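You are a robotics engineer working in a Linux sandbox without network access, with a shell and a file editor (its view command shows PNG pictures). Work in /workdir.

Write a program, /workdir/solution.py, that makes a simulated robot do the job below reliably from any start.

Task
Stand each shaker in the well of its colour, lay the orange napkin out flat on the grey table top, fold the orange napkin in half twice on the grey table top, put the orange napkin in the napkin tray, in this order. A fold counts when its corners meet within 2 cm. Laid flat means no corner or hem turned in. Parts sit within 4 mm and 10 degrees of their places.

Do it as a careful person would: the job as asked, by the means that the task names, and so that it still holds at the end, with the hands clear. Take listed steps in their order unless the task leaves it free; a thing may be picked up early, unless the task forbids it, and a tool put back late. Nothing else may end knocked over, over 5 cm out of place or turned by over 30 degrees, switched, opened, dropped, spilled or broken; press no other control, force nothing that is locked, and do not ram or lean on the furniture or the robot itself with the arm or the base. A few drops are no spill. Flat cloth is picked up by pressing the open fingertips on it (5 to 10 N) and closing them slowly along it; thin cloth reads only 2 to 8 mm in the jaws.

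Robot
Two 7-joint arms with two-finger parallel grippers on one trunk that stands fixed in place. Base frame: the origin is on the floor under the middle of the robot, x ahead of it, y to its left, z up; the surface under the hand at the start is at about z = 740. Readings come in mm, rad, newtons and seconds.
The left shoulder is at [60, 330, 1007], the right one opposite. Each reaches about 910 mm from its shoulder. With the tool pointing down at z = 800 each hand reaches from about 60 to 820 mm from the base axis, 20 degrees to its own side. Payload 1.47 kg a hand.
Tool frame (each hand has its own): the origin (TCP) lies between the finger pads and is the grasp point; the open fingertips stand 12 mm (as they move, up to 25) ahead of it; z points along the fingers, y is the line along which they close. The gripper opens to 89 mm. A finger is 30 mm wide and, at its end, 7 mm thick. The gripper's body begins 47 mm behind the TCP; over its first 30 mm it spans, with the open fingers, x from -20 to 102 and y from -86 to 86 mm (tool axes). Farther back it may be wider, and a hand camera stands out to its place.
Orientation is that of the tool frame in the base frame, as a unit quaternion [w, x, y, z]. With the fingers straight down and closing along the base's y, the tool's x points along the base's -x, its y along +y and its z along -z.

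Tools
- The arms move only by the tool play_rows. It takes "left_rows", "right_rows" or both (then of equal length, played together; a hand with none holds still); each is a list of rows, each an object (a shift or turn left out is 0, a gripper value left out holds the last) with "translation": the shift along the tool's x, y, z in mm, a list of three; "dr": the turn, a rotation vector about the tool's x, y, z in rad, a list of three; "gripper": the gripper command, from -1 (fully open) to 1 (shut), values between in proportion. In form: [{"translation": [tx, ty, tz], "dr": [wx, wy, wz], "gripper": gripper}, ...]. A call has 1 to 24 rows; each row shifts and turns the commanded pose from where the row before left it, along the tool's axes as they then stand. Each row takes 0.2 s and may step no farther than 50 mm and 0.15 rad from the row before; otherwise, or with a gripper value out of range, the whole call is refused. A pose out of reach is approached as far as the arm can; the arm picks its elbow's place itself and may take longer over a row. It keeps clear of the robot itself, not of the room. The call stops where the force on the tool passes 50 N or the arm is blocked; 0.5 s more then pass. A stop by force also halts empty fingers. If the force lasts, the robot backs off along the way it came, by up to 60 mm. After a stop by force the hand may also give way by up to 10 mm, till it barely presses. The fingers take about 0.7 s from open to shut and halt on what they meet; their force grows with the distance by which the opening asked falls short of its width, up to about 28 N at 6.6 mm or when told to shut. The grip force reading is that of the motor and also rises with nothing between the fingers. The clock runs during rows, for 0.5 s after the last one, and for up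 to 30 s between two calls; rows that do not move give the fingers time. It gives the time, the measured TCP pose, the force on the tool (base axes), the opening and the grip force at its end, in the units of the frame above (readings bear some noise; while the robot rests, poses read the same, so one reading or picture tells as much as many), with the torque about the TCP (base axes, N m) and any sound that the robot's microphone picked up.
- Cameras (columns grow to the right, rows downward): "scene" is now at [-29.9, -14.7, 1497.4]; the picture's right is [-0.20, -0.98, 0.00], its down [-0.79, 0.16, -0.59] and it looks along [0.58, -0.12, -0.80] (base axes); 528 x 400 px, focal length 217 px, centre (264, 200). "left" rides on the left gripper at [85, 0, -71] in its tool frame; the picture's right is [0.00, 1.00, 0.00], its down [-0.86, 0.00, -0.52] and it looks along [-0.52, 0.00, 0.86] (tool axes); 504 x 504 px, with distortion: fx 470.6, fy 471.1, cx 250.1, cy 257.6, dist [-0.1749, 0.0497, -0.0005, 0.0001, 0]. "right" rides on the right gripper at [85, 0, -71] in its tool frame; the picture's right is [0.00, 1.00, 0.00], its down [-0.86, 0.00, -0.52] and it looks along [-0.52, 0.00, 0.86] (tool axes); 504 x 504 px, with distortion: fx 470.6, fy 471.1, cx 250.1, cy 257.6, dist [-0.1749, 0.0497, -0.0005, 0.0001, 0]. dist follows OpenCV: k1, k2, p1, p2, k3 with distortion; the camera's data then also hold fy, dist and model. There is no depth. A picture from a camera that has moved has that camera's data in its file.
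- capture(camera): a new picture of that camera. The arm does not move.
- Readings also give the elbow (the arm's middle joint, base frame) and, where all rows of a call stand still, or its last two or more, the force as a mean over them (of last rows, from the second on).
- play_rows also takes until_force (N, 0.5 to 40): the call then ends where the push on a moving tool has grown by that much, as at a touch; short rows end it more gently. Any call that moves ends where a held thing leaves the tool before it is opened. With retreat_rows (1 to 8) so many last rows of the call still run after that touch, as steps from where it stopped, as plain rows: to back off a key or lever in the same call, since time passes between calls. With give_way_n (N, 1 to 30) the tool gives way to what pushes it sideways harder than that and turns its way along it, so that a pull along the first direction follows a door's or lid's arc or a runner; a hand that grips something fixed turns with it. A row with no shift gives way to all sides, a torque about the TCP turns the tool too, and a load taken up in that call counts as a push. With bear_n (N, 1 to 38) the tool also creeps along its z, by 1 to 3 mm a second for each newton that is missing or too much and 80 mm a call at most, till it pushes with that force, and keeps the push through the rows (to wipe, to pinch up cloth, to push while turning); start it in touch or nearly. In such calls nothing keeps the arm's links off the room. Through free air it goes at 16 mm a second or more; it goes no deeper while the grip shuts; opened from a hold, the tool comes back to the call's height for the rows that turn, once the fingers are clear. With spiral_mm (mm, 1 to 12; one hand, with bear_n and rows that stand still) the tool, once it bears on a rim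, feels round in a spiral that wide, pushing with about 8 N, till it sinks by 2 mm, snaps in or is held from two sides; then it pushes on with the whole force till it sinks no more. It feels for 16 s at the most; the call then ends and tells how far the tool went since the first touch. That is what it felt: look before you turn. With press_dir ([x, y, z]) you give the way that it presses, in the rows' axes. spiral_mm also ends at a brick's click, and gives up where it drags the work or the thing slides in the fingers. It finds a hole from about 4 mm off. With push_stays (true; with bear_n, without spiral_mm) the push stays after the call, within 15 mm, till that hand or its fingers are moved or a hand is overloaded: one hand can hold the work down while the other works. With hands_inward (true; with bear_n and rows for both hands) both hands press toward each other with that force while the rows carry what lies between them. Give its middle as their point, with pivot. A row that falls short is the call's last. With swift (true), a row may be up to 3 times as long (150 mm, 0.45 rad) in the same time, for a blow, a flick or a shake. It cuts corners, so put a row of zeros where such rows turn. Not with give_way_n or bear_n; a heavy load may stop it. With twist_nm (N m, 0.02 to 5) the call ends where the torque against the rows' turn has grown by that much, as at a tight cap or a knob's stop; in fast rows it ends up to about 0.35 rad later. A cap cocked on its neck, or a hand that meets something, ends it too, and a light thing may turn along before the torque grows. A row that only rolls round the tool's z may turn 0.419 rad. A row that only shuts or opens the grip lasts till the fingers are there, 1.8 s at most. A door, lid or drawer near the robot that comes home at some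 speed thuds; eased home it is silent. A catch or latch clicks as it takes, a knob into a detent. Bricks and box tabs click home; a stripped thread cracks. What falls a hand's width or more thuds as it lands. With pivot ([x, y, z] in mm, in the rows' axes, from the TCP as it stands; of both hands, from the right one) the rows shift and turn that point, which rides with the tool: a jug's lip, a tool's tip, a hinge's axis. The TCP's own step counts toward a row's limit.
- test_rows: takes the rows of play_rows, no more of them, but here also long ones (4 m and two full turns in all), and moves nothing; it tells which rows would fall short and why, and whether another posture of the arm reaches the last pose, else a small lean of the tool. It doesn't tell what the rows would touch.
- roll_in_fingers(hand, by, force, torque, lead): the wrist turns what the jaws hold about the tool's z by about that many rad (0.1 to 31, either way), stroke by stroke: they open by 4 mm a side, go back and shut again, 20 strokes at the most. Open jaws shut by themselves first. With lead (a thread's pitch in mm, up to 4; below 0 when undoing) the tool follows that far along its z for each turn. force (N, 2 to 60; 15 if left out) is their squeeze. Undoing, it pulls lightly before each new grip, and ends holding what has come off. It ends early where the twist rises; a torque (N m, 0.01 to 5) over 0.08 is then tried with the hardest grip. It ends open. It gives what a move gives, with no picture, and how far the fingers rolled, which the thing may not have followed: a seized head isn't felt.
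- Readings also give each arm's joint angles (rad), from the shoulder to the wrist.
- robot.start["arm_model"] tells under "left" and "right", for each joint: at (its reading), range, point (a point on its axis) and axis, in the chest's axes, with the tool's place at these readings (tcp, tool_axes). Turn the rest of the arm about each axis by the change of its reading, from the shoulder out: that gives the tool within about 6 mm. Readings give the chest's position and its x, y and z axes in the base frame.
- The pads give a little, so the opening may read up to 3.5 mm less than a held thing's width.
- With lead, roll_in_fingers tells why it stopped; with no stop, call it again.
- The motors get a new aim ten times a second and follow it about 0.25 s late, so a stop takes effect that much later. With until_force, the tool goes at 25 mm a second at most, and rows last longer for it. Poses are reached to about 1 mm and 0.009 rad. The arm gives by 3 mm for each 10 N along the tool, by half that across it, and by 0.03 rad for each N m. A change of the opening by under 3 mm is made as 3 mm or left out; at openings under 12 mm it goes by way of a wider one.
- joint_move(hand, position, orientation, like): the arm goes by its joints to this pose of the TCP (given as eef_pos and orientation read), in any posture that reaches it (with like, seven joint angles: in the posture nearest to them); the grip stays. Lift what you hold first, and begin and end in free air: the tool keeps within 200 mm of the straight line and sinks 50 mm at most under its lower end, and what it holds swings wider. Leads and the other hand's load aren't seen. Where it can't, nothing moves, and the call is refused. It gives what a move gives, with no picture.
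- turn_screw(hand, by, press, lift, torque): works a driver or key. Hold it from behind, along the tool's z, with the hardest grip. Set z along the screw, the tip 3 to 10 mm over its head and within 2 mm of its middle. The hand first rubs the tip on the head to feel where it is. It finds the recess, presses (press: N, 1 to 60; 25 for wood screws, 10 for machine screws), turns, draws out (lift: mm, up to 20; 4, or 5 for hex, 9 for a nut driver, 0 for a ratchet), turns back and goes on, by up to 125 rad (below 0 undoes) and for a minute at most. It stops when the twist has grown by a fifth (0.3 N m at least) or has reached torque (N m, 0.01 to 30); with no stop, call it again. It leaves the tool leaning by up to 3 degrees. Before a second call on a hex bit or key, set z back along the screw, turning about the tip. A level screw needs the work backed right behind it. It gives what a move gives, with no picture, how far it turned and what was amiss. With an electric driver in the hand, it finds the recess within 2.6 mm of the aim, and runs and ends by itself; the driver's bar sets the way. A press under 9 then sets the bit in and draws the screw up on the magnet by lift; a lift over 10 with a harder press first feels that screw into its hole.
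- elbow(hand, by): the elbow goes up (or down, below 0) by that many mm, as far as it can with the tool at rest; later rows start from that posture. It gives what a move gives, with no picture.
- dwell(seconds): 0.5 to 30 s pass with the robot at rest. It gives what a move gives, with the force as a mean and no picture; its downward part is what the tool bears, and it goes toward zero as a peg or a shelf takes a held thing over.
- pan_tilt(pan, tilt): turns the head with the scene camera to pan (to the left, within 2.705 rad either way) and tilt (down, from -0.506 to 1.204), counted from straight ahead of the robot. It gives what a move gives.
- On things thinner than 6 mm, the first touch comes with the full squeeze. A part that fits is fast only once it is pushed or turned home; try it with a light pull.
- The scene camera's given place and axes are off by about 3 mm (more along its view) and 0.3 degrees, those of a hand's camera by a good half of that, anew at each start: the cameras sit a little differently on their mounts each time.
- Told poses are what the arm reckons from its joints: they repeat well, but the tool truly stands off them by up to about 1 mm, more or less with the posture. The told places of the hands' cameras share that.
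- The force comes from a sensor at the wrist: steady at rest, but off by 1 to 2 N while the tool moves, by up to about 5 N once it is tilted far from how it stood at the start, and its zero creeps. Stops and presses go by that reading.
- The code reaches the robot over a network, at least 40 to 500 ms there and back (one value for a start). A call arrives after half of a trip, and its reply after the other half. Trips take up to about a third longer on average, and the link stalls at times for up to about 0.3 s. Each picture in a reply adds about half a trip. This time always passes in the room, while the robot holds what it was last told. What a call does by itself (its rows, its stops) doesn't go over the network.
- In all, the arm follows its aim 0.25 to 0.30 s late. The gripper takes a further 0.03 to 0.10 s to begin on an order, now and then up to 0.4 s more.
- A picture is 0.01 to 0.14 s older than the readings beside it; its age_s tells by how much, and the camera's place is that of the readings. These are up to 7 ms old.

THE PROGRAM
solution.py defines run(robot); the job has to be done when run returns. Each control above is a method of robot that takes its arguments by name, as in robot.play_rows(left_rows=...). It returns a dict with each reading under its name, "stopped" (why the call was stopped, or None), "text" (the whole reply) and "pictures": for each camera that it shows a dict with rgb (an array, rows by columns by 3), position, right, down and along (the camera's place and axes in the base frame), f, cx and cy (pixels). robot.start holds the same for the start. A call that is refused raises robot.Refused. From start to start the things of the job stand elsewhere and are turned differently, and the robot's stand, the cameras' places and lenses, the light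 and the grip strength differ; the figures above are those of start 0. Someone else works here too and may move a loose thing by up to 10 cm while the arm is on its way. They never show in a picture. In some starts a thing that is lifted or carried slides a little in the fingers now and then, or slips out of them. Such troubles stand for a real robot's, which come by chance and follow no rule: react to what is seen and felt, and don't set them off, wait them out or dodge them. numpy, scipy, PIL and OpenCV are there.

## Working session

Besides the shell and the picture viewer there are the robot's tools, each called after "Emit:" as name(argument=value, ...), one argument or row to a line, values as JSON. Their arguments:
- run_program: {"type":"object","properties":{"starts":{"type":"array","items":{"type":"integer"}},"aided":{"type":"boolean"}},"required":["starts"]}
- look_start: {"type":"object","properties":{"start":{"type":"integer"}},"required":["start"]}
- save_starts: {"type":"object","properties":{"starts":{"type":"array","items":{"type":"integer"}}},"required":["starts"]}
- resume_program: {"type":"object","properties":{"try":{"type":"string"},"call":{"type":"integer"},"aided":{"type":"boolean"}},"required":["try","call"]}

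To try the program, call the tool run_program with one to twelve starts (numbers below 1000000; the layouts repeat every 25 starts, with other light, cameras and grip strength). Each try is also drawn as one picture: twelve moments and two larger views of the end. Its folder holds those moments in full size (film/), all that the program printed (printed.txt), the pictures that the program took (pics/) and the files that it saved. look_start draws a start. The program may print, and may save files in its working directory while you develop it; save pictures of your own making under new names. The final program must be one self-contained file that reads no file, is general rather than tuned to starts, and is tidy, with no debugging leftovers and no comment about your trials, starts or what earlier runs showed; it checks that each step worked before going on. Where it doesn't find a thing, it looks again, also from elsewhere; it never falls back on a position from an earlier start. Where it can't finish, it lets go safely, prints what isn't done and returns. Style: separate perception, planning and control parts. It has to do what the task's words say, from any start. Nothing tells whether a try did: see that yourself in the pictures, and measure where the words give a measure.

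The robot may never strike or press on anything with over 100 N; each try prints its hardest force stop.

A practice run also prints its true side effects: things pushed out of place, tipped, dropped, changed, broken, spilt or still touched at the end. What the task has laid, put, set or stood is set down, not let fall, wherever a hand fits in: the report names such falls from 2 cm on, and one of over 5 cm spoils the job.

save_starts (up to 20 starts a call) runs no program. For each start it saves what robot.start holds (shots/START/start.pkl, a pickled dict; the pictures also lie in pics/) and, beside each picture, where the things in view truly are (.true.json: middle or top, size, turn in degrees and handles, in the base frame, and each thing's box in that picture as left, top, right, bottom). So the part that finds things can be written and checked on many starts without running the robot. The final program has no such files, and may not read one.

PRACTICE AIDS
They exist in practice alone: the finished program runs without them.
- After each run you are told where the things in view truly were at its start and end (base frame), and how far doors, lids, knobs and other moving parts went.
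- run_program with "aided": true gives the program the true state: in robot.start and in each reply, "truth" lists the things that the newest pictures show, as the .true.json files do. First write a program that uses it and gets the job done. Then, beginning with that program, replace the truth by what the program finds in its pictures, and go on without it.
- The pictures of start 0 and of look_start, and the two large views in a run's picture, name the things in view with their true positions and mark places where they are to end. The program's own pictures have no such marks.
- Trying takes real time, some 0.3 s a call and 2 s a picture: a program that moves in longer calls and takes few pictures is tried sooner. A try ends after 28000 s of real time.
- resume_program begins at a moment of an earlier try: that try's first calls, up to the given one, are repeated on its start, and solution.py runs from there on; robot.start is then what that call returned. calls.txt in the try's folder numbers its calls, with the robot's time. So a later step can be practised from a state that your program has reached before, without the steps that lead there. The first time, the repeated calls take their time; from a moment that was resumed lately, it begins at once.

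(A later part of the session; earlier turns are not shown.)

```bash
cd /workdir && cat src/h_cloth.py; cat exp/dbg.py exp/r1.py exp/q.py; cat lg2.sh last.sh ed.py
```

```text
# ---- napkin ------------------------------------------------------------------------------------------

def look_down(arms, xy, height=500.0, yaw=0.0):
    """A picture from above this place, by the hand on its side."""
    hand = "left" if xy[1] > 0 else "right"
    place = at_height(xy - 0.1 * height * heading(yaw), TABLE_Z + height)
    arms.travel({hand: camera_pose(place, yaw), other_hand(hand): REST[other_hand(hand)]}, FULL_GAP)
    return arms.look(hand)


def locate_tray(arms, world):
    if tray := find_tray([look_down(arms, world.tray.centre)], world.table):
        world.tray = tray
    else:
        survey(arms, world)


def view_napkin(arms, world, yaw=0.0):
    """A top view of the whole napkin; where it isn't in view, it is looked for again."""
    for height in (500.0, 530.0, 560.0, 560.0):
        z = TABLE_Z + world.floor(world.napkin) + 1.5 + 2.5 * world.folds
        try:
            napkin = Napkin(look_down(arms, world.napkin, height, yaw), Grid.around(world.napkin, 290, 1.0), z)
        except Trouble:
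            survey(arms, world)
            continue
        world.napkin = napkin.outline.min(0) / 2 + napkin.outline.max(0) / 2
        if not napkin.cut_off:
            return napkin
    raise Trouble("the napkin is not wholly in view")


def measure_napkin(arms, world):
    """A top view of the napkin, and its quad free of the camera's error."""
    yaws = (-0.9, 0.9)
    centre, views = world.napkin, []
    for yaw in yaws:
        world.napkin = centre
        views.append(view_napkin(arms, world, yaw=yaw))
    if norm(views[0].centre - views[1].centre) > 9.0:
        raise Trouble("the napkin has been moved")
    return views[1], without_camera_error([view.quad for view in views], yaws)


def take_corner(arms, world, napkin, hand, corner, yaw):
    """Pinch a corner after a close look at it. Returns the pinch's size from CORNER_PINCHES."""
    lies_open = napkin.area > 0.7 * NAPKIN_SIDE ** 2
    for size in range(int(lies_open), len(CORNER_PINCHES)):
        gap = CORNER_PINCHES[size][1]
        arms.hover({hand: pinch_at(corner_point(corner, size), yaw, gap)})
        close = Napkin(arms.look(hand), Grid.around(corner.tip, 90, 0.7), napkin.z)
        seen = [c for c in close.corners if norm(c.tip - corner.tip) < 35 and c.outward @ corner.outward > 0.75]
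        corner = max(seen, key=lambda c: c.quality - norm(c.tip - corner.tip) / 100, default=corner)
        if np.linalg.norm(close.outline - corner.tip, axis=1).min() > 10.0:
            raise Trouble("the napkin's corner is not where it lay")
        pinch = pinch_at(corner_point(corner, size), closing_yaw(corner.outward, yaw), gap, corner.outward * lies_open)
        arms.touch_down({hand: pinch}, world.floor(pinch.start))
        arms.rub({hand: pinch}, 8.0)
        if arms.holds_cloth(hand, 1.3):
            return CORNER_PINCHES[size]
        arms.rub({hand: Stroke(pinch.end, pinch.start, pinch.yaw, (0.0, gap))}, 4.0)
    raise Trouble(f"the {hand} hand gets no hold on the napkin's corner")


def hem_poses(middle, yaw, span, height, yaws):
    """Both hands' poses at the ends of a held hem that lies square to this yaw."""
    return {hand: reaching_pose(hand, middle + SIDES[hand] * span / 2 * left_of(heading(yaw)), height, tool_frame(yaws[hand]))
            for hand in HANDS}


def pull_taut(arms, middle, yaw, span, yaws):
    """Part the hands by steps till the hem between them is taut. Returns the span at which it is just straight."""
    def tension():
        arms.move({hand: [Step(*pose), Step(rows=3)] for hand, pose in hem_poses(middle, yaw, span, 330.0, yaws).items()})
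        return (arms.force("right") - arms.force("left"))[:2] @ left_of(heading(yaw)) / 2

    slack = tension()
    while span < NAPKIN_SIDE - 10 and all(map(arms.holds_cloth, HANDS)):
        span += 8.0
        pull = tension() - slack
        if pull > 1.2:
            return span - 2.0 - 1.5 * pull
    return span


def hang_and_lay(arms, world, napkin, plan):
    """Take two corners, let the napkin hang from them and draw it down onto the work area."""
    area = world.work_area
    first, second = plan.corners
    arms.make_way(second, plan.corners[first].tip)
    grips = [take_corner(arms, world, napkin, first, plan.corners[first], plan.yaws[first])]
    point, upright = arms.fingertips(first)[:2], arms.pose(first)[1]
    arms.carry_cloth([{first: fingertip_pose(point, 6.0, upright)},
                      {first: aside_pose(point, upright, corner_point(plan.corners[second], 0))}], 25.0)
    grips.append(take_corner(arms, world, napkin, second, plan.corners[second], plan.yaws[second]))
    tips = {hand: arms.fingertips(hand)[:2] for hand in HANDS}
    away, aside = unit(tips[first] - tips[second]), arms.pose(first)[1]

    span = NAPKIN_SIDE - np.sum(grips) / math.sqrt(2) - 4.0
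    apart = np.clip(span - norm(tips[first] - tips[second]), 0.0, 40.0)
    start, start_yaw = (tips[first] + tips[second]) / 2, azimuth(tips["left"] - tips["right"]) - math.pi / 2
    hang = area.point(-plan.lead * 40.0)
    way = [{first: fingertip_pose(tips[first] + 0.75 * apart * away, 40.0, aside),
            second: fingertip_pose(tips[second] - 0.25 * apart * away, 40.0, arms.pose(second)[1])}]
    for share, height in ((0.33, 170.0), (0.66, 280.0), (1.0, 330.0)):
        yaws = {hand: plan.yaws[hand] + share * (plan.laid_yaws[hand] - plan.yaws[hand]) for hand in HANDS}
        way.append(hem_poses(start + share * (hang - start), start_yaw + share * wrap(area.yaw - start_yaw), span, height, yaws))
    arms.carry_cloth(way, 30.0)
    span = pull_taut(arms, hang, area.yaw, span, plan.laid_yaws)

    length = 0.5 * span + 115.0
    way = [hem_poses(area.point(plan.lead * (length - 122.0 - before)), area.yaw, span, max(height, 4.0), plan.laid_yaws)
           for before, height in laying_way(length, 65.0)]
    arms.carry_cloth(way[:1], 25.0)
    arms.carry_cloth(way[1:], 20.0)
    for hand in HANDS:
        arms.feel_down(hand, TABLE_Z + 15.0, 3.0)
    gap = max(gap for _, gap in grips) + 8.0
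    arms.rub({hand: Stroke(np.zeros(2), (gap / 2 + 2.0) * laid_outward(area, hand, plan.lead), plan.laid_yaws[hand], (0.0, gap))
              for hand in HANDS}, 6.0)
    arms.lift(30.0, *HANDS)
    world.napkin = area.centre


def smooth_corner(arms, world, napkin, k):
    """Hold the cloth down with one finger and stroke a blunt corner outward with the other."""
    outward, reach = napkin.quad.diagonal(k), max(14.0, napkin.corner_gaps()[k])
    start = napkin.quad.corners[k] - (18.0 + reach) * outward
    cost, hand, yaw = best_pinch(world, start, outward)
    if cost == math.inf:
        raise Trouble("a corner of the napkin is out of reach")
    stroke = {hand: Stroke(start, start + reach * outward, yaw, (16.0, 14.0 + 2 * reach))}
    arms.make_way(other_hand(hand), start)
    arms.hover(stroke)
    if not napkin.is_unmoved(arms.look(hand)):
        raise Trouble("the napkin has been moved")
    arms.touch_down(stroke)
    arms.rub(stroke, 6.0)
    arms.lift(25.0, hand)


def trail_out(arms, world, hand):
    """Lay the napkin that hangs from one hand across the work area, so that it trails behind the hand."""
    area = world.work_area
    ahead = unit(area.point(-0.6, SIDES[hand]) - area.centre)
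    frame = tool_frame(closing_yaw(ahead, arms.yaw(hand)))
    way = [reaching_pose(hand, area.centre + (160.0 - before) * ahead, max(height, 5.0), frame)
           for before, height in laying_way(330.0, 20.0)]
    arms.move({hand: [Step(*reaching_pose(hand, arms.fingertips(hand)[:2], 330.0, arms.pose(hand)[1]))]}, pace=30.0)
    arms.move({hand: [Step(*pose) for pose in way]}, pace=24.0)
    world.napkin = area.centre


def draw_out(arms, world, napkin):
    """Lift the napkin by one tip and trail it across the work area, which bares other corners."""
    plan = plan_draw(world, napkin, world.chance)
    if plan is None:
        raise Trouble("the napkin lies where no hand can take it")
    hand, tip, yaw = plan
    arms.make_way(other_hand(hand), min(tip.tip, world.work_area.point(0.0, -SIDES[hand] * 150.0), key=lambda xy: SIDES[hand] * xy[1]))
    take_corner(arms, world, napkin, hand, tip, yaw)
    world.folds = 0
    trail_out(arms, world, hand)
    let_go(arms, world)


def let_go(arms, world):
    """Lay down whatever the hands still hold, and open them."""
    empty = [hand for hand in HANDS if not arms.holds_cloth(hand)]
    holding = [hand for hand in HANDS if hand not in empty]
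    if empty:
        arms.set_gap(48.0, *empty)
        arms.lift(40.0, *empty)
    if len(holding) == 1 and arms.fingertips(holding[0])[2] > TABLE_Z + 35.0:
        arms.make_way(empty[0], world.work_area.point(0.0, SIDES[empty[0]] * 150.0))
        trail_out(arms, world, holding[0])
    if holding:
        arms.move({hand: [Step(arms.position(hand) - max(arms.fingertips(hand)[2] - TABLE_Z - 10.0, 0.0) * UP)] for hand in holding}, pace=20.0)
        arms.set_gap(48.0, *holding)
        arms.lift(40.0, *holding)


def flatten(arms, world, napkin):
    """One step toward a flat napkin."""
    gaps = napkin.corner_gaps()
    if napkin.quad.lengths.min() > 0.94 * NAPKIN_SIDE and 6.0 <= gaps.max() < 32.0 and world.smoothings < 3:
        world.smoothings += 1
        for k in np.flatnonzero(gaps > 5.0):
            smooth_corner(arms, world, napkin, k)
        return
    world.smoothings = 0
    if plan := plan_spread(world, napkin):
        hang_and_lay(arms, world, napkin, plan)
    else:
        draw_out(arms, world, napkin)


def make_fold(arms, world, napkin, fold):
    hands = list(fold.pinches)
    middle = np.mean([pinch.start for pinch in fold.pinches.values()], axis=0)
    if len(hands) == 1:
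        arms.make_way(other_hand(hands[0]), middle)
    arms.hover(fold.pinches)
    if not napkin.is_unmoved(arms.look(hands[0])):
        raise Trouble("the napkin has been moved")
    arms.touch_down(fold.pinches)
    arms.rub(fold.pinches, 8.0)
    if not all(map(arms.holds_cloth, hands)):
        arms.rub({hand: Stroke(p.start, p.start, p.yaw, p.gaps[::-1]) for hand, p in fold.pinches.items()}, 4.0)
        raise Trouble("the fingers get no hold on the line of the fold")

    ahead = heading(azimuth(fold.lead) + fold.turn)

    def poses(point, height, turn, lean=0.0):
        spin = turn_matrix(turn * UP)[:2, :2]
        return {hand: reaching_pose(hand, point + spin @ (pinch.start - middle), height, leaned(tool_frame(pinch.yaw + turn), ahead, lean))
                for hand, pinch in fold.pinches.items()}

    way = [poses(fold.end - before * ahead, max(height, 8.0), fold.turn, fold.lean * np.interp(height, (0, 25, 55), (1, 0.67, 0)))
           for before, height in laying_way(FOLD_HANG, 50.0)]
    arms.carry_cloth([poses(middle, FOLD_HANG + 15.0, 0.0), way[0]], 20.0)
    arms.carry_cloth(way[1:], 16.0)
    leaving = [poses(fold.end + beyond * ahead, height, fold.turn, fold.lean) for beyond, height in ((28.0, 22.0), (36.0, 60.0))]
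    arms.move({hand: [Step(gap=18.0), Step(rows=2), *(Step(*waypoint[hand]) for waypoint in leaving)] for hand in hands}, pace=10.0)
    world.napkin, world.closed, world.folds = fold.end - 50.0 * ahead, ahead, world.folds + 1


def sweep_up(arms, world, napkin, hand, pinch, thickness):
    """Take all layers at an edge of the folded napkin; in the jaws they must read this thick."""
    arms.make_way(other_hand(hand), napkin.centre)
    arms.hover({hand: pinch})
    if not napkin.is_unmoved(arms.look(hand)):
        raise Trouble("the napkin has been moved")
    arms.touch_down({hand: pinch}, world.floor(pinch.start))
    arms.rub({hand: pinch}, 9.0)
    world.misses = 0 if arms.holds_cloth(hand, thickness) else world.misses + 1
    if world.misses:
        arms.rub({hand: Stroke(pinch.end, pinch.start, pinch.yaw, pinch.gaps[::-1])}, 4.0)
        raise Trouble("the fingers do not hold all layers of the napkin")


def flip_over(arms, world, napkin, flip):
    """Make the second fold; before the end is laid down, a look shows where the other end now lies."""
    hand = flip.hand
    sweep_up(arms, world, napkin, hand, flip.pinch, 3.5)
    arms.carry_cloth([{hand: flip.pose(*point)} for point in FLIP_RISE], 14.0)
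    arms.move({hand: [Step()]})
    shift = flip.correction(corner_shift(arms.look(hand), flip.strip, [2, 3], napkin.z))
    arms.carry_cloth([{hand: (position + shift, frame)} for position, frame in (flip.pose(*point) for point in FLIP_FALL)], 14.0)
    arms.move({hand: [Step(position + shift, frame, gap, rows=2) for position, frame, gap in flip.leaving()]}, pace=10.0)
    world.napkin, world.closed, world.folds = flip.strip.centre + NAPKIN_SIDE / 4 * flip.ahead, unit(world.closed - flip.ahead), 2


def put_in_tray(arms, world, napkin, plan):
    """Slide the folded napkin over the tray's rim by its closed corner; lifted clear, it would fall open."""
    hand, pinch, ways = plan
    sweep_up(arms, world, napkin, hand, pinch, 1.3)
    for way in ways:
        arms.carry_cloth([{hand: pose} for pose in way], 16.0)
    arms.move({hand: [Step(gap=24.0), Step(rows=2)]})
    arms.lift(60.0, hand)
    world.napkin = world.tray.centre


def napkin_round(arms, world):
    """Look, and do what is due next for the napkin. Returns whether it lies folded in the tray."""
    if world.folds:
        locate_tray(arms, world)
    napkin = view_napkin(arms, world)
    if not is_neat(napkin, world.folds):
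        if world.folds and not is_neat(napkin, 0):
            draw_out(arms, world, napkin)
        else:
            world.folds = 0
            flatten(arms, world, napkin)
    elif world.folds < 2:
        napkin, quad = measure_napkin(arms, world)
        plan, make = ((plan_first_fold, make_fold), (plan_second_fold, flip_over))[world.folds]
        if fold := plan(world, quad):
            make(arms, world, napkin, fold)
        else:
            draw_out(arms, world, napkin)
    elif is_in_tray(world, napkin):
        return True
    elif plan := plan_tray_move(world, napkin):
        put_in_tray(arms, world, napkin, plan)
    else:
        draw_out(arms, world, napkin)
    return False


def do_napkin(arms, world):
    world.work_area = plan_work_area(world)
    for _ in range(14):
        try:
            if napkin_round(arms, world):
                return
        except Trouble as trouble:
            print(f"Trying again: {trouble}")
            let_go(arms, world)
    raise Trouble("the napkin does not get folded and into the tray")


import functools, inspect, traceback
_ARMS = [None]
def print(*a):
    with open('log.txt', 'a') as f:
        f.write(('%6.1f ' % _ARMS[0].readings['t'] if _ARMS[0] else '') + ' '.join(str(x) for x in a) + '\n')
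def dsave(name, im):
    im = np.asarray(im)
    if im.dtype != np.uint8:
        im = (np.clip(im, 0, 1) * 255).astype(np.uint8)
    if im.ndim == 3:
        im = im[..., ::-1]
    cv2.imwrite(name, im[::-1, ::-1])
np.set_printoptions(suppress=True, precision=1, linewidth=250, legacy='1.25')
def tr(arms, label=''):
    for t in arms.readings.get('truth') or []:
        if t['name'] == 'orange napkin':
            c = np.array(t['own_corners'])
            D = lambda i, j: int(round(norm(c[i] - c[j])))
            print('   TRUTH', label, c.astype(int).tolist(), t.get('lies_open'), t.get('top_z'), 'sides', [D(k, (k + 1) % 4) for k in range(4)], 'diag', D(0, 2), D(1, 3))
            return c
def st(arms, label):
    print(label, arms.readings.get('stopped'), *[(h[0], arms.position(h), arms.gap(h), arms.force(h)) for h in HANDS])
def draw(n, name, s=1.0):
    im=(np.clip(n.colours,0,1)*255).astype(np.uint8)[::-1,::-1,::-1].copy()
    def px(p):
        c=(np.array(p[:2])-n.grid.low)/n.grid.step
        return int(round((n.grid.shape[1]-1-c[1])*s)),int(round((n.grid.shape[0]-1-c[0])*s))
    for p in n.outline[::4]: cv2.circle(im,px(p),0,(255,255,0),-1)
    for p in n.quad.corners: cv2.circle(im,px(p),2,(255,0,0),-1)
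    for c in n.corners:
        cv2.line(im,px(c.tip+4*c.outward),px(c.tip+15*c.outward),(0,255,0) if c.quality>.4 else (0,0,255),1)
        cv2.putText(im,'%d'%(c.quality*100),px(c.tip+22*c.outward+[0,8]),0,0.4,(0,0,0),1)
    r0, c0 = np.array(px(n.outline.max(0) + 45))[::-1].clip(0); r1, c1 = np.array(px(n.outline.min(0) - 45))[::-1]
    im = im[r0:r1, c0:c1].copy()
    cv2.putText(im, name[:-4], (2, 12), 0, 0.45, (255, 0, 0), 1)
    cv2.imwrite(name, im)
_init0 = Arms.__init__
def _init(self, robot):
    _init0(self, robot); _ARMS[0] = self; self.calls = 0
Arms.__init__ = _init
_take0 = Arms._take
def _take(self, reply):
    self.calls += 1
    s = reply.get('stopped')
    r = _take0(self, reply)
    if s and 'changed by as much' not in s: print('   STOPPED', s[:200])
    if 'short' in reply.get('text', ''): print('   SHORT', [l[:260] for l in reply['text'].split('\n') if 'short' in l])
    return r
Arms._take = _take
_n0 = Napkin.__init__
def _n(self, *a, **k):
    _n0(self, *a, **k)
    name = 'n%04d%s.png' % (_ARMS[0].readings['t'], 'c' if self.grid.step < 1 else '')
    draw(self, name)
    print('  ', name, 'area %.3f' % (self.area / NAPKIN_SIDE ** 2), 'cut' if self.cut_off else '', 'len', self.quad.lengths, 'gaps', self.corner_gaps(), 'rag %.1f' % self.raggedness(), 'rum %d' % self.rumpling(), 'mid', self.quad.centre,
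          [(c.tip.round().astype(int).tolist(), round(c.quality, 2)) for c in self.corners if c.quality > .25])
    if self.grid.step >= 1: tr(_ARMS[0])
Napkin.__init__ = _n
def _trace(name, result=False):
    f = globals().get(name)
    if f is None: return
    @functools.wraps(f)
    def g(*a, **k):
        if not result: print('>', name, 'call', _ARMS[0].calls, [x for x in a if isinstance(x, (str, int, float))])
        r = f(*a, **k)
        if result: print('=', name, str(r).replace('\n', '')[:420])
        return r
    globals()[name] = g
for _f in 'stand_shakers bring_home slide_stand stand_up put_aside hang_and_lay take_corner smooth_corner draw_out let_go make_fold flip_over put_in_tray'.split(): _trace(_f)
for _f in 'survey find_tray plan_work_area plan_spread pull_taut without_camera_error corner_shift'.split(): _trace(_f, True)
_rub0 = Arms.rub
def _rub(self, strokes, force):
    _rub0(self, strokes, force)
    print('   rub', *[(h[0], s.gaps, self.position(h), self.gap(h), self.force(h)) for h, s in strokes.items()])
Arms.rub = _rub
_cc0 = Arms.carry_cloth
def _cc(self, waypoints, pace):
    try: _cc0(self, waypoints, pace)
    finally: print('   carry', *[(h[0], self.position(h) - p[0], self.gap(h)) for h, p in waypoints[-1].items()])
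Arms.carry_cloth = _cc
import os
RUN = int(os.path.basename(os.getcwd())[:3]) if os.path.basename(os.getcwd())[:3].isdigit() else 0
def snap(arms, hand, label):
    arms.look(hand); print(label, 'gap', arms.gap(hand)); tr(arms, label)
_cc1 = Arms.carry_cloth
def _cc2(self, waypoints, pace):
    _cc1(self, waypoints, pace)
    if SPY and inspect.stack()[1].function in ('put_in_tray',):
        self.look(list(waypoints[0])[0]); tr(self, 'carried')
Arms.carry_cloth = _cc2
SPY = False
def run(robot):
    arms, world = Arms(robot), World()
    import os
    print(os.getcwd(), os.listdir('.'))
    try:
        if arms.readings['t'] < 1:
            for hand in HANDS:
                arms.swing(hand, *REST[hand])
            stand_shakers(arms, world)
        else:
            survey(arms, world)
        do_napkin(arms, world)
    except Exception as t:
        print('TROUBLE', traceback.format_exc()[-500:])
        arms.look('scene')
        return
    arms.rest()
    print('done')
import os
SPY = False
RUN = int(os.path.basename(os.getcwd())[:3]) if os.path.basename(os.getcwd())[:3].isdigit() else 0
def quick(robot, tray=(590., -370.)):
    arms, world = Arms(robot), World()
    world.table = Table(heading(0.0), 222.0); world.tray = Slab(np.array(tray), 0.0, TRAY_SIZE, TRAY_RIM)
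    world.stand = Slab(np.array([673., -102]), -1.59, STAND_SIZE, STAND_TOP)
    world.bare = np.minimum(world.table.margin(SURVEY_GRID.xy), world.tray.distance(SURVEY_GRID.xy))
    world.napkin, world.folds = np.array([400., -108]), 1
    world.work_area = Slab(np.array([410., -108]), 0.0, (273, 273), TABLE_Z)
    arms.tints = {h: np.ones(3, np.float32) for h in HANDS}
    return arms, world
def snap(arms, hand, label):
    arms.look(hand); print(label, 'gap', arms.gap(hand)); tr(arms, label)
#!/bin/bash
# very compact log view
sed -n "/${2:-plan_work_area}/,\$p" /workdir/runs/$1/log.txt | sed 's/array//g; s/, */,/g; s/  */ /g; s/(\[ */[/g; s/\])/]/g' | grep -v -E '= plan_(spread|first|second)|without_camera|c\.png|> take_corner|TRUTH|find_tray|= survey| carry ' | sed -E 's/ mid \[.*//; s/\(.([lr]).,\(([0-9.]+),([0-9.]+)\),\[[^]]*\],([0-9.]+),\[[^]]*\]\)/\1:\2>\3=\4/g' | cut -c1-170
#!/bin/bash
# last.sh nruns npics nlines: logs and last pictures of the last runs
cd /workdir; date; ds=$(ls -d runs/* | tail -${1:-1})
for d in $ds; do echo $d; sed 's/array//g; s/, */,/g; s/  */ /g; s/(\[ */[/g; s/\])/]/g' $d/log.txt | grep -v -E "= plan_|without_cam| rub " | sed -E 's/ mid \[.*//' | cut -c1-200 | tail -${3:-20}; done
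python3 - ${2:-4} $ds <<'PY'
import sys,glob,cv2,numpy as np,os
n=int(sys.argv[1]); rows=[]; W=min(n,6) if n%6==0 or n<6 else 4; S=300 if W<=4 else 250
for d in sys.argv[2:]:
    fs=[f for f in sorted(glob.glob(d+'/pics/*.png'))][-n:]
    ims=[]
    for f in fs:
        im=cv2.imread(f); im=im[70:430,72:432].copy() if im.shape[0]>450 else cv2.resize(im[130:310,174:354],(360,360),interpolation=cv2.INTER_CUBIC)
        cv2.putText(im,d[5:8]+' '+os.path.basename(f)[:-4],(3,15),0,.5,(255,0,0),1); ims.append(cv2.resize(im,(S,S),interpolation=cv2.INTER_AREA))
    while len(ims)%W: ims.append(np.zeros_like(ims[0]))
    rows+=[np.hstack(ims[i:i+W]) for i in range(0,len(ims),W)]
cv2.imwrite('m0.png',np.vstack(rows))
PY
def sub(p, a, b, n=1):
    s=open(p).read(); assert s.count(a)>=1, (p,a); open(p,'w').write(s.replace(a,b) if n==0 else s.replace(a,b,n))
def between(p, a, b, new):
    s=open(p).read(); i=s.index(a); j=s.index(b,i) if b else len(s); open(p,'w').write(s[:i]+new+s[j:])
H,B,C,D,E,F,G,K=['/workdir/src/'+n for n in 'a_head.py b_percep.py c_napkin.py d_plan.py e_clothplan.py f_control.py g_shakers.py h_cloth.py'.split()]
```

```bash
cd /workdir && ls runs | tail -60; for d in runs/029*; do echo == $d; ./lg2.sh $(basename $d) | grep -v " rub " | head -60; done | cut -c1-150
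```

```text
009_start4
009_start9
010_start0
010_start2
010_start4
011_start2
012_start2
013_start2
014_start2
015_start2
016_start2
017_start2
018_start2
019_start2
020_start2
021_start2
022_start2
023_start2
024_start1
024_start3
024_start5
024_start6
025_start1
025_start3
025_start5
025_start6
026_start2
027_start2
028_start18
028_start23
028_start7
028_start8
029_start10
029_start11
029_start13
029_start18
030_start2
031_start2
032_start2
033_start2
034_start2
035_start2
036_start2
037_start2
038_start2
039_start2
040_start2
041_start2
042_start2
043_start2
044_start2
045_start2
046_start2
047_start2
048_start2
049_start2
050_start2
051_start2
052_start2
053_start2
== runs/029_start10
 128.2 = plan_work_area Slab(centre=[418.,-108.],yaw=0.0,size=(273.0,273.0),top=740.0)
 133.7 n0133.png area 0.403 len [220.6 152.1 209.1 126.6] gaps [15.9 15.2 33. 6.6] rag 25.4 rum 6333
 133.7 > hang_and_lay call 94 []
 184.9 = pull_taut 199.0072151001587
 204.6 n0204.png area 0.657 len [239. 217.3 230.1 198.3] gaps [16.6 15.8 0.9 1.3] rag 14.3 rum 1964
 204.6 > hang_and_lay call 124 []
 238.6 = pull_taut 207.06381681795693
 259.3 n0259.png area 0.707 len [228.4 179.6 274.9 245. ] gaps [ 1.7 10.4 3.8 14.4] rag 16.4 rum 2491
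 259.3 > draw_out call 148 []
 285.2 > let_go call 157 []
 294.9 n0294.png area 0.504 len [167.3 368.2 132.5 255.1] gaps [19. 53.5 37.4 27.2] rag 27.7 rum 3930
 294.9 > hang_and_lay call 164 []
 325.8 = pull_taut 204.36381681795694
 346.0 n0346.png area 0.938 len [251.4 272. 272.8 265.6] gaps [ 9.3 3.1 15.2 14.5] rag 10.9 rum 193
 346.0 > hang_and_lay call 187 []
 376.5 = pull_taut 186.3756133823605
 397.3 n0397.png area 0.909 len [265.6 266.3 248.1 262.6] gaps [16. 3.7 13.8 4.1] rag 13.6 rum 474
 397.3 > hang_and_lay call 210 []
 429.3 = pull_taut 195.65061338236052
 447.9 n0447.png area 0.961 len [267.3 269. 264.5 270.4] gaps [ 9.9 2.1 15.4 1.2] rag 11.3 rum 0
 447.9 > smooth_corner call 234 []
 457.7 > smooth_corner call 240 []
 474.4 n0474.png area 0.960 len [269.9 266.2 262.2 269.8] gaps [5.6 2.9 4.4 0.8] rag 5.3 rum 29
 477.0 n0477.png area 0.958 len [270.1 266.1 261.6 269.1] gaps [5.2 2.7 4.5 1.2] rag 5.8 rum 8
 480.9 n0480.png area 0.961 len [270.3 265.7 262.3 270.6] gaps [5.9 3.2 4.4 0.7] rag 6.0 rum 11
 480.9 > make_fold call 253 []
 526.7 n0526.png area 0.494 len [130.6 274.1 135. 274.2] gaps [4.4 0.9 0.5 1.2] rag 4.0 rum 14
 529.6 n0529.png area 0.492 len [130. 273.9 134.7 273.1] gaps [4.3 1.6 0.3 1. ] rag 4.2 rum 7
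 533.5 n0533.png area 0.493 len [130.1 274.7 134.6 273.9] gaps [4.3 0.4 0.8 1.5] rag 4.1 rum 23
 533.5 > make_fold call 271 []
 568.3 n0568.png area 0.298 len [214.6 136.1 149.2 149.4] gaps [25.8 16.5 16.3 4.6] rag 13.5 rum 3446
 568.3 > draw_out call 286 []
 607.7 > let_go call 301 []
 616.0 n0616.png area 0.356 len [168.1 390.6 131.1 166. ] gaps [ 6.3 31.2 18.3 11.4] rag 15.2 rum 2397
 616.0 > draw_out call 308 []
 644.1 > let_go call 316 []
 652.6 n0652.png area 0.242 len [ 81.3 232. 103.1 179.6] gaps [21.8 1.4 20.4 14.2] rag 26.6 rum 3272
 652.6 > hang_and_lay call 323 []
 694.5 = pull_taut 236.01381681795692
 714.1 n0714.png area 0.324 len [ 96. 277.6 100.5 255.3] gaps [ 9.2 20.3 14.7 1.7] rag 15.7 rum 2940
 714.1 > hang_and_lay call 350 []
 751.3 = pull_taut 197.83881681795694
 769.8 n0769.png area 0.893 len [232. 263.7 271.7 267.3] gaps [ 6.9 9.5 3.1 13.4] rag 11.0 rum 1002
 769.8 > hang_and_lay call 373 []
 814.6 = pull_taut 191.50454557049503
 830.0 TROUBLE Traceback (most recent call last):
 File "solution.py",line 2095,in run
 do_napkin(arms,world)
 ~~~~~~~~~^^^^^^^^^^^^^
 File "solution.py",line 1988,in do_napkin
 raise Trouble("the napkin does not get folded and into the tray")
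<run_path>.Trouble: the napkin does not get folded and into the tray

== runs/029_start11
 142.0 = plan_work_area Slab(centre=[418.,-108.],yaw=0.0,size=(273.0,273.0),top=740.0)
 148.5 n0148.png area 0.368 len [207.8 168.9 214.7 94.8] gaps [11. 11.7 44. 1.9] rag 47.6 rum 6120
 148.5 > hang_and_lay call 95 []
 186.2 SHORT ["right hand out of reach,approached as far as the arm can: row 2 (row 2: the arm would meet the robot's body; short by 30.0 mm and 0.017
 186.2 Trying again: the right hand does not get down to the cloth
 186.2 > let_go call 111 []
 197.2 n0197.png area 0.429 len [220.9 167.4 211.4 134. ] gaps [ 6.1 11.5 33.3 7.2] rag 36.4 rum 6592
 197.2 > hang_and_lay call 118 []
 218.2 SHORT ["right hand out of reach,approached as far as the arm can: row 1 (row 1: the arm would meet the robot's body; short by 10.0 mm and 0.0 r
 218.2 Trying again: the right hand does not get down to the cloth
 218.2 > let_go call 128 []
 229.0 n0229.png area 0.460 len [234.4 175.1 209.3 141.4] gaps [ 9.5 7.6 29.8 12.9] rag 36.9 rum 6191
 229.0 > draw_out call 135 []
 255.7 > let_go call 144 []
 264.6 n0264.png area 0.342 len [ 86.2 335.7 105.9 273.3] gaps [19.3 29.2 23.1 19.6] rag 27.8 rum 4141
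 264.6 > hang_and_lay call 151 []
 311.1 = pull_taut 219.18881681795693
 330.9 n0330.png area 0.602 cut len [186.6 282.3 304.8 235.8] gaps [ 0.3 37.5 0.7 41.5] rag 26.5 rum 2709
 332.8 n0332.png area 0.596 len [185.8 278.7 304.2 233.8] gaps [ 0.2 36.7 0.5 41.1] rag 25.6 rum 2748
 332.8 > hang_and_lay call 178 []
 369.7 = pull_taut 210.81381681795693
 390.7 n0390.png area 0.950 len [272.2 273.7 259.1 260.2] gaps [ 5.8 2.9 3.6 11. ] rag 8.3 rum 38
 390.7 > smooth_corner call 201 []
 401.3 > smooth_corner call 207 []
 415.4 n0415.png area 0.974 len [266. 267.9 270.1 268.8] gaps [1.4 2.9 0.7 2.2] rag 5.2 rum 0
 418.4 n0418.png area 0.972 len [266.3 267.7 269.5 268.7] gaps [1.9 3.1 1.4 2.6] rag 4.9 rum 1
 422.5 n0422.png area 0.975 len [267.2 268.6 269.8 268.2] gaps [1.7 2.4 1.5 3.1] rag 5.3 rum 0
 422.5 > make_fold call 219 []
 468.0 n0468.png area 0.502 len [129.9 270.5 138.5 282.6] gaps [3.9 0.9 2.4 9.6] rag 8.2 rum 274
 470.9 n0470.png area 0.499 len [129.6 270.1 138. 282.3] gaps [ 4.1 0.5 2.4 10.1] rag 8.1 rum 319
 475.0 n0475.png area 0.501 len [129.7 270.4 138.4 282.3] gaps [3.9 1.7 2.5 9.2] rag 7.4 rum 226
 475.0 > make_fold call 237 []
 507.5 n0507.png area 0.278 len [184.4 129.8 147.2 159.6] gaps [22.2 9.5 12.5 2.6] rag 25.2 rum 2386
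 507.5 > draw_out call 252 []
 532.5 > let_go call 260 []
 541.7 n0541.png area 0.328 len [166.8 156.6 285. 117.2] gaps [34.1 1.9 32.2 2.6] rag 33.8 rum 1897
 541.7 > draw_out call 267 []
 582.2 > let_go call 281 []
 593.7 n0593.png area 0.350 len [ 80.6 197. 182.8 314.7] gaps [19.1 3.4 3.2 56.1] rag 33.6 rum 5801
 593.7 > hang_and_lay call 288 []
 652.8 = pull_taut 196.2322151001587
 672.3 n0672.png area 0.726 len [249. 238.5 206.9 258.3] gaps [15. 44.5 19.4 2.7] rag 32.3 rum 6557
 672.3 > hang_and_lay call 317 []
 705.6 = pull_taut 190.0506133823605
 727.7 n0727.png area 0.972 len [271.1 264.2 268.6 272.6] gaps [4.6 6.4 5.5 8.1] rag 7.6 rum 6
 727.7 > smooth_corner call 340 []
 738.5 > smooth_corner call 346 []
 754.0 > smooth_corner call 353 []
 772.5 n0772.png area 0.973 len [272.2 264.8 267.5 271.5] gaps [5.2 5.8 0.6 6.4] rag 7.1 rum 0
 772.5 > smooth_corner call 362 []
 784.0 > smooth_corner call 368 []
 795.3 > smooth_corner call 374 []
 806.0 TROUBLE Traceback (most recent call last):
 File "solution.py",line 2095,in run
 do_napkin(arms,world)
 ~~~~~~~~~^^^^^^^^^^^^^
 File "solution.py",line 1988,in do_napkin
 raise Trouble("the napkin does not get folded and into the tray")
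<run_path>.Trouble: the napkin does not get folded and into the tray

== runs/029_start13
 130.7 = plan_work_area Slab(centre=[386.,-100.],yaw=0.0,size=(273.0,273.0),top=740.0)
 136.2 n0136.png area 0.391 len [215.7 169.5 183.2 128.7] gaps [13.8 17.5 31.7 13.6] rag 20.7 rum 5751
 136.2 > hang_and_lay call 94 []
 157.2 SHORT ["right hand out of reach,approached as far as the arm can: row 1 (row 1: the arm would meet the robot's body; short by 9.0 mm and 0.017 
 157.2 Trying again: the right hand does not get down to the cloth
 157.2 > let_go call 104 []
 167.2 n0167.png area 0.430 len [223.2 177.7 197.5 131.9] gaps [12.5 18.9 30.3 9.3] rag 23.1 rum 5664
 167.2 > hang_and_lay call 111 []
 187.9 SHORT ["right hand out of reach,approached as far as the arm can: row 1 (row 1: the arm would meet the robot's body; short by 39.0 mm and 0.052
 187.9 Trying again: the right hand does not get down to the cloth
 187.9 > let_go call 121 []
 197.8 n0197.png area 0.452 len [234.1 177.1 196.7 142.8] gaps [14.8 16.5 29.2 12. ] rag 20.7 rum 5442
 197.8 > hang_and_lay call 128 []
 223.0 SHORT ["right hand out of reach,approached as far as the arm can: row 8 (row 8: the arm would meet the robot's body; short by 13.0 mm and 0.035
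 231.6 SHORT ['right hand out of reach,approached as far as the arm can: row 2 (row 2: joint 2,4 at its end (1 is at the shoulder); short by 10.0 mm a
 231.6 Trying again: the right hand does not get down to the cloth
 231.6 > let_go call 141 []
 241.9 n0241.png area 0.469 len [255.7 193.2 199.2 129.3] gaps [19.8 15.7 32.4 5.9] rag 23.1 rum 6561
 241.9 > hang_and_lay call 148 []
 259.7 SHORT ['left hand out of reach,approached as far as the arm can: row 3 (row 3: the arm would meet the other arm; short by 3.0 mm and 0.122 rad)
 259.7 Trying again: the left hand has fallen short with the napkin: None
 259.7 > let_go call 155 []
 270.9 n0270.png area 0.482 len [251. 225. 206.9 115.9] gaps [ 0.6 31.3 23.6 17.5] rag 22.3 rum 5978
 270.9 > hang_and_lay call 162 []
 292.0 SHORT ['left hand out of reach,approached as far as the arm can: row 3 (row 3: the arm would meet the other arm; short by 1.0 mm and 0.052 rad)
 292.0 Trying again: the left hand has fallen short with the napkin: None
 292.0 > let_go call 169 []
 303.0 n0303.png area 0.473 len [234.7 229.5 215.7 122. ] gaps [ 0.7 28.6 23.6 19.5] rag 26.9 rum 5029
 303.0 > hang_and_lay call 176 []
 338.5 = pull_taut 214.16381681795693
 358.7 n0358.png area 0.946 len [268.6 270.6 258.8 265.3] gaps [6.1 0.4 8.1 9.6] rag 7.0 rum 123
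 358.7 > smooth_corner call 201 []
 369.9 > smooth_corner call 207 []
 383.4 > smooth_corner call 214 []
 400.0 n0400.png area 0.968 len [267.8 266.9 267.3 269.4] gaps [0.3 1.5 6.9 1.8] rag 7.4 rum 7
 400.0 > smooth_corner call 223 []
 416.8 n0416.png area 0.965 len [268.1 264.7 266.8 270.4] gaps [0.3 1.2 3.2 2.6] rag 5.3 rum 19
 419.6 n0419.png area 0.965 len [267.9 264.8 267. 270.2] gaps [0.1 1.8 3.3 2.3] rag 5.3 rum 38
 423.6 n0423.png area 0.965 len [268.3 265. 266.7 270. ] gaps [0.4 1.2 3.5 2.2] rag 5.0 rum 30
 423.6 > make_fold call 236 []
 464.0 n0464.png area 0.502 len [135.6 271.6 135.4 276.3] gaps [4.8 1.3 2.3 1.7] rag 4.2 rum 0
 467.6 n0467.png area 0.503 len [135.5 271.8 135.8 276.1] gaps [4.9 1.7 2.6 2. ] rag 4.3 rum 0
 471.6 n0471.png area 0.502 len [135.3 271.4 135.6 276.6] gaps [5.1 1.7 2.4 2.1] rag 4.3 rum 0
 471.6 > make_fold call 254 []
 502.2 n0502.png area 0.289 len [218.3 143.9 141.4 148.1] gaps [46.2 23.3 11.4 1.9] rag 21.5 rum 1834
 502.2 > draw_out call 269 []
 550.0 Trying again: the right hand gets no hold on the napkin's corner
 550.0 > let_go call 287 []
 558.5 n0558.png area 0.296 len [216.3 143.8 128.2 173.1] gaps [55.4 20.9 12.4 8.1] rag 24.2 rum 2618
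 558.5 > draw_out call 293 []
 597.3 > let_go call 307 []
 606.8 n0606.png area 0.307 len [144. 195.2 193.6 104.4] gaps [15.8 8. 41.3 10. ] rag 18.7 rum 4528
 606.8 > hang_and_lay call 314 []
 642.8 Trying again: the napkin's corner is not where it lay
 642.8 > let_go call 329 []
 653.1 n0653.png area 0.286 len [138.4 156.1 182.1 123.3] gaps [10.7 4.5 15.7 4. ] rag 13.5 rum 2867
 653.1 > hang_and_lay call 336 []
 686.7 Trying again: the napkin's corner is not where it lay
 686.7 > let_go call 351 []
 693.9 TROUBLE Traceback (most recent call last):
== runs/029_start18
 343.5 = plan_work_area Slab(centre=[490.,100.],yaw=0.0,size=(273.0,273.0),top=740.0)
 348.5 n0348.png area 0.405 len [235.6 148.3 215.8 118.5] gaps [17.4 16.1 32.8 5.3] rag 46.4 rum 7024
 348.5 > hang_and_lay call 216 []
 419.4 = pull_taut 210.41114728829322
 439.9 n0439.png area 0.965 len [263.7 272. 264.2 269. ] gaps [1.2 2.9 1.4 4.7] rag 4.8 rum 0
 442.7 n0442.png area 0.967 len [264.1 272.6 263.9 269.5] gaps [1.7 3.1 1.8 4.4] rag 4.1 rum 0
 446.6 n0446.png area 0.965 len [263.3 272.3 264.5 269. ] gaps [1.8 3. 1.1 4.9] rag 4.8 rum 0
 446.6 > make_fold call 258 []
 484.3 n0484.png area 0.493 len [133.8 275.9 132.6 269.5] gaps [1.9 0.9 3.2 1. ] rag 2.0 rum 0
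 487.0 n0487.png area 0.493 len [133.9 276.8 133.1 268.7] gaps [1.7 1.1 3.4 0.8] rag 2.6 rum 0
 490.9 n0490.png area 0.493 len [133.9 276.3 132.7 269.4] gaps [1.7 1.5 3. 1.3] rag 2.2 rum 0
 490.9 > make_fold call 276 []
 525.1 n0525.png area 0.324 len [158.9 150.9 183.6 249.2] gaps [ 2.8 33.2 5.5 51.3] rag 18.9 rum 700
 525.1 > draw_out call 292 []
 554.9 > let_go call 301 []
 564.9 n0564.png area 0.298 len [136.9 110.1 261.6 151.2] gaps [ 9.9 8.2 13.9 18.7] rag 12.4 rum 1433
 564.9 > hang_and_lay call 308 []
 602.7 = pull_taut 217.38881681795692
 624.1 n0624.png area 0.979 len [270.1 264.2 269.3 275.3] gaps [8.4 7.8 3.3 0.7] rag 7.2 rum 10
 624.1 > smooth_corner call 332 []
 634.1 > smooth_corner call 338 []
 652.6 n0652.png area 0.979 len [267.5 264.7 271.8 272.4] gaps [0.7 3.2 4. 0.8] rag 5.4 rum 0
 655.5 n0655.png area 0.978 len [267. 264.7 271.4 272.8] gaps [1.1 2.9 3.5 0.8] rag 5.4 rum 0
 660.2 n0660.png area 0.977 len [266.6 264.2 271.9 272.7] gaps [1.5 3.2 3.6 1.1] rag 5.3 rum 0
 660.2 > make_fold call 351 []
 692.1 n0692.png area 0.498 len [136.4 270.8 134.1 272.7] gaps [1.3 1.1 1.3 2. ] rag 2.2 rum 0
 694.8 n0694.png area 0.499 len [136.4 270.7 134. 273.7] gaps [0.6 1.4 1.4 2.4] rag 2.5 rum 0
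 698.7 n0698.png area 0.498 len [136. 271.3 134.2 272. ] gaps [0.7 1.8 2. 2.4] rag 2.2 rum 0
 698.7 > make_fold call 369 []
 733.9 n0733.png area 0.352 len [188.9 152.4 193.7 236.4] gaps [22.8 35.2 7.2 44. ] rag 29.5 rum 793
 733.9 > draw_out call 385 []
 772.9 > let_go call 400 []
 783.8 n0783.png area 0.422 len [176.8 225.1 154.2 267.3] gaps [27. 9.2 39.8 10.4] rag 23.3 rum 2247
 783.8 > draw_out call 407 []
 810.2 > let_go call 415 []
 821.1 n0821.png area 0.353 len [139.8 266.1 130.4 269.7] gaps [39.4 8.5 44.3 21. ] rag 26.8 rum 2328
 821.1 > hang_and_lay call 422 []
 858.8 STOPPED stopped in row 8 (right hand): the held thing left the tool; the commanded pose is now the measured one
 858.8 Trying again: the napkin has slipped from the right hand
 858.8 > let_go call 435 []
 883.5 n0883.png area 0.387 len [155.9 245. 114.3 257.5] gaps [13.3 13.9 14.6 10.1] rag 26.8 rum 4545
 883.5 > hang_and_lay call 446 []
 934.5 STOPPED stopped in row 4 (right hand): the held thing left the tool; the commanded pose is now the measured one
 934.5 = pull_taut 205.5822151001587
 937.8 Trying again: the napkin has slipped from the right hand
 937.8 > let_go call 468 []
 961.6 n0961.png area 0.371 len [119. 229.3 123.5 274.9] gaps [16.4 21.3 15.7 27.4] rag 22.0 rum 2294
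 961.6 > hang_and_lay call 479 []
 996.5 STOPPED stopped in row 4 (right hand): the held thing left the tool; the commanded pose is now the measured one
 996.5 = pull_taut 216.18881681795693
 999.1 Trying again: the napkin has slipped from the right hand
 999.1 > let_go call 495 []
1022.1 n1022.png area 0.377 len [164.7 203.8 129.1 211. ] gaps [23.7 23.2 14.9 24.4] rag 17.6 rum 3683
1022.1 > draw_out call 506 []
1045.0 > let_go call 514 []
1050.8 TROUBLE Traceback (most recent call last):
 File "solution.py",line 2095,in run
 do_napkin(arms,world)
 ~~~~~~~~~^^^^^^^^^^^^^
 File "solution.py",line 1988,in do_napkin
```

```bash
cd /workdir && cat mont.py lay.py offl.py; python3 lay.py; cat shots/0/*.true.json 2>/dev/null | head -5 | cut -c1-1500; ls shots | head -40
```

```text
import sys, cv2, numpy as np
def mont(files,out,cols=3,scale=1.0):
    ims=[cv2.imread(f) if isinstance(f,str) else f for f in files]
    if scale!=1: ims=[cv2.resize(i,None,fx=scale,fy=scale,interpolation=cv2.INTER_AREA if scale<1 else cv2.INTER_CUBIC) for i in ims]
    h=max(i.shape[0] for i in ims); w=max(i.shape[1] for i in ims)
    rows=(len(ims)+cols-1)//cols
    M=np.zeros((rows*h,cols*w,3),np.uint8)
    for k,i in enumerate(ims):
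        M[k//cols*h:k//cols*h+i.shape[0],k%cols*w:k%cols*w+i.shape[1]]=i
    cv2.imwrite(out,M)
if __name__=='__main__':
    mont(sys.argv[4:],sys.argv[1],int(sys.argv[2]),float(sys.argv[3]))
import json,glob
def layout(s):
    T={}
    for f in glob.glob(f'shots/{s}/pics/*.true.json'):
        d=json.load(open(f)); d=d if isinstance(d,list) else d.get('things',d)
        for t in d: T.setdefault(t['name'],{}).update(t)
    return T
if __name__=='__main__':
  for s in range(25):
    T=layout(s)
    g=lambda n: [round(v) for v in (T[n].get('centre') or T[n]['top'])[:2]] if n in T else None
    tn=lambda n: [v for k,v in T[n].items() if 'yaw' in k][0] if n in T else None
    print(s,'table',g('grey table top'),'tray',g('napkin tray'),tn('napkin tray'),'stand',g('cruet stand'),tn('cruet stand'),'nap',g('orange napkin'),'shirt',g('teal t-shirt'))
import json, glob, cv2, numpy as np, os, time
for _f in sorted(glob.glob('/workdir/src/[a-y]_*.py')): exec(compile(open(_f).read(), _f, 'exec'))
np.set_printoptions(suppress=True, precision=1, linewidth=250, legacy='1.25')
def loadpic(f,gap=89,tint=None):
    f=f[:-4] if f.endswith('.png') else f
    d=json.load(open(f+'.json')); d['rgb']=cv2.imread(f+'.png')[...,::-1]
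    tool=None
    if 'scene' not in f:
        C=np.array([[0,1,0],[-0.856,0,-0.517],[-0.517,0,0.856]]); A=np.array([d['right'],d['down'],d['along']])
        R=A.T@C; tool=(np.array(d['position'])-R@CAMERA_IN_TOOL,R)
    p=Picture(d,tool,gap)
    p.rgb/= (p.table_tint() if tint is None else tint).astype(np.float32)
    return p
def truth(s):
    T={}
    for c in ('scene','left','right'):
        for th in json.load(open(f'/workdir/shots/{s%25}/pics/000_{c}.true.json'))['things']:
            T[th['name']+('_top' if 'top' in th else '')]=th
    return T
NAMES=dict(zip(COLOURS,['paprika shaker','garlic shaker','parsley shaker','pepper shaker','sea salt shaker']))
def save(f,im):
    im=np.asarray(im)
    if im.dtype!=np.uint8: im=(np.clip(im,0,1)*255).astype(np.uint8)
    if im.ndim==3: im=im[...,::-1]
    cv2.imwrite(f,im[::-1,::-1])
def draw_napkin(n, label=''):
    im=(np.clip(n.colours,0,1)*255).astype(np.uint8)[::-1,::-1,::-1].copy()
    def px(p):
        c=(np.array(p[:2])-n.grid.low)/n.grid.step
        return int(round((n.grid.shape[1]-1-c[1]))),int(round((n.grid.shape[0]-1-c[0])))
    for p in n.outline[::4]: cv2.circle(im,px(p),0,(255,255,0),-1)
    for c in n.corners:
        cv2.line(im,px(c.tip+4*c.outward),px(c.tip+15*c.outward),(0,255,0) if c.quality>.4 else (0,0,255),1)
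        cv2.putText(im,'%d'%(c.quality*100),px(c.tip+22*c.outward+[0,8]),0,0.4,(0,0,0),1)
    r0, c0 = np.array(px(n.outline.max(0) + 45))[::-1].clip(0); r1, c1 = np.array(px(n.outline.min(0) - 45))[::-1]
    im = im[r0:r1, c0:c1].copy()
    cv2.putText(im, label, (2, 12), 0, 0.45, (255, 0, 0), 1)
    return im
def survey_pics(run):
    fs=sorted(glob.glob(f'/workdir/runs/{run}/pics/*_left.png')+glob.glob(f'/workdir/runs/{run}/pics/*_right.png'))
    fs=[f for f in fs if not os.path.basename(f).startswith('000')]
    return [loadpic(f) for f in fs[:4]]
0 table [580, 175] tray [590, -370] -90.0 stand [794, -65] -49.0 nap [325, -372] shirt [491, 310]
1 table [580, 175] tray [598, -348] -93.0 stand [817, -14] 105.0 nap [370, -376] shirt [491, 310]
2 table [580, 175] tray [590, -370] -90.0 stand [673, -102] -91.0 nap [344, -351] shirt [491, 310]
3 table [580, 175] tray [605, -369] -93.0 stand [685, -105] -90.0 nap [359, -329] shirt [491, 310]
4 table [580, 175] tray [590, -370] -90.0 stand [767, -34] -141.0 nap [334, -374] shirt None
5 table [580, 175] tray [590, -370] -90.0 stand [729, -102] -72.0 nap [377, -344] shirt [491, 310]
6 table [580, 175] tray [590, -370] -90.0 stand [757, 0] -81.0 nap [372, -375] shirt [491, 310]
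7 table [580, 175] tray [613, -339] -93.0 stand [785, -49] -111.0 nap [341, -363] shirt [491, 310]
8 table [630, 175] tray [640, -370] -90.0 stand [731, -108] -89.0 nap [414, -328] shirt None
9 table [580, 175] tray [630, -361] -88.0 stand [649, -193] -6.0 nap [382, -374] shirt [491, 310]
10 table [580, 175] tray [590, -370] -90.0 stand [685, -105] -90.0 nap [366, -367] shirt [491, 310]
11 table [580, 175] tray [590, -370] -90.0 stand [687, -94] -92.0 nap [352, -380] shirt [491, 310]
12 table [580, 75] tray [610, -473] -88.0 stand [672, -203] -88.0 nap [350, -409] shirt [491, 210]
13 table [580, 175] tray [590, -370] -90.0 stand [666, -106] -89.0 nap [321, -336] shirt [491, 310]
14 table [580, 175] tray [590, -370] -90.0 stand [792, -182] 81.0 nap [339, -382] shirt [491, 310]
15 table [580, 175] tray [698, -356] -100.0 stand [798, -27] -78.0 nap [352, -369] shirt [491, 310]
16 table [580, 175] tray [590, -370] -90.0 stand [688, -75] -90.0 nap [329, -333] shirt [491, 310]
17 table [580, 175] tray [642, -341] -93.0 stand [812, -68] 112.0 nap [354, -374] shirt [491, 310]
18 table [680, 375] tray [690, -170] -90.0 stand [876, 117] 45.0 nap [463, -144] shirt [591, 510]
19 table [580, 175] tray [590, -370] -90.0 stand [747, -105] -113.0 nap [357, -342] shirt [491, 310]
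20 table [580, 175] tray [590, -370] -90.0 stand [695, -110] -88.0 nap [366, -341] shirt [491, 310]
21 table [580, 175] tray [590, -370] -90.0 stand [769, -183] 103.0 nap [356, -336] shirt [491, 310]
22 table [630, 125] tray [679, -423] -92.0 stand [735, -155] -90.0 nap [398, -393] shirt [541, 260]
23 table [680, 325] tray [711, -220] -92.0 stand [867, 118] -35.0 nap [458, -216] shirt None
24 table [580, 175] tray [630, -370] -92.0 stand [685, -105] -90.0 nap [344, -369] shirt [491, 310]
0
1
10
11
12
13
14
15
16
17
18
19
2
20
21
22
23
24
3
4
5
6
7
8
9
```

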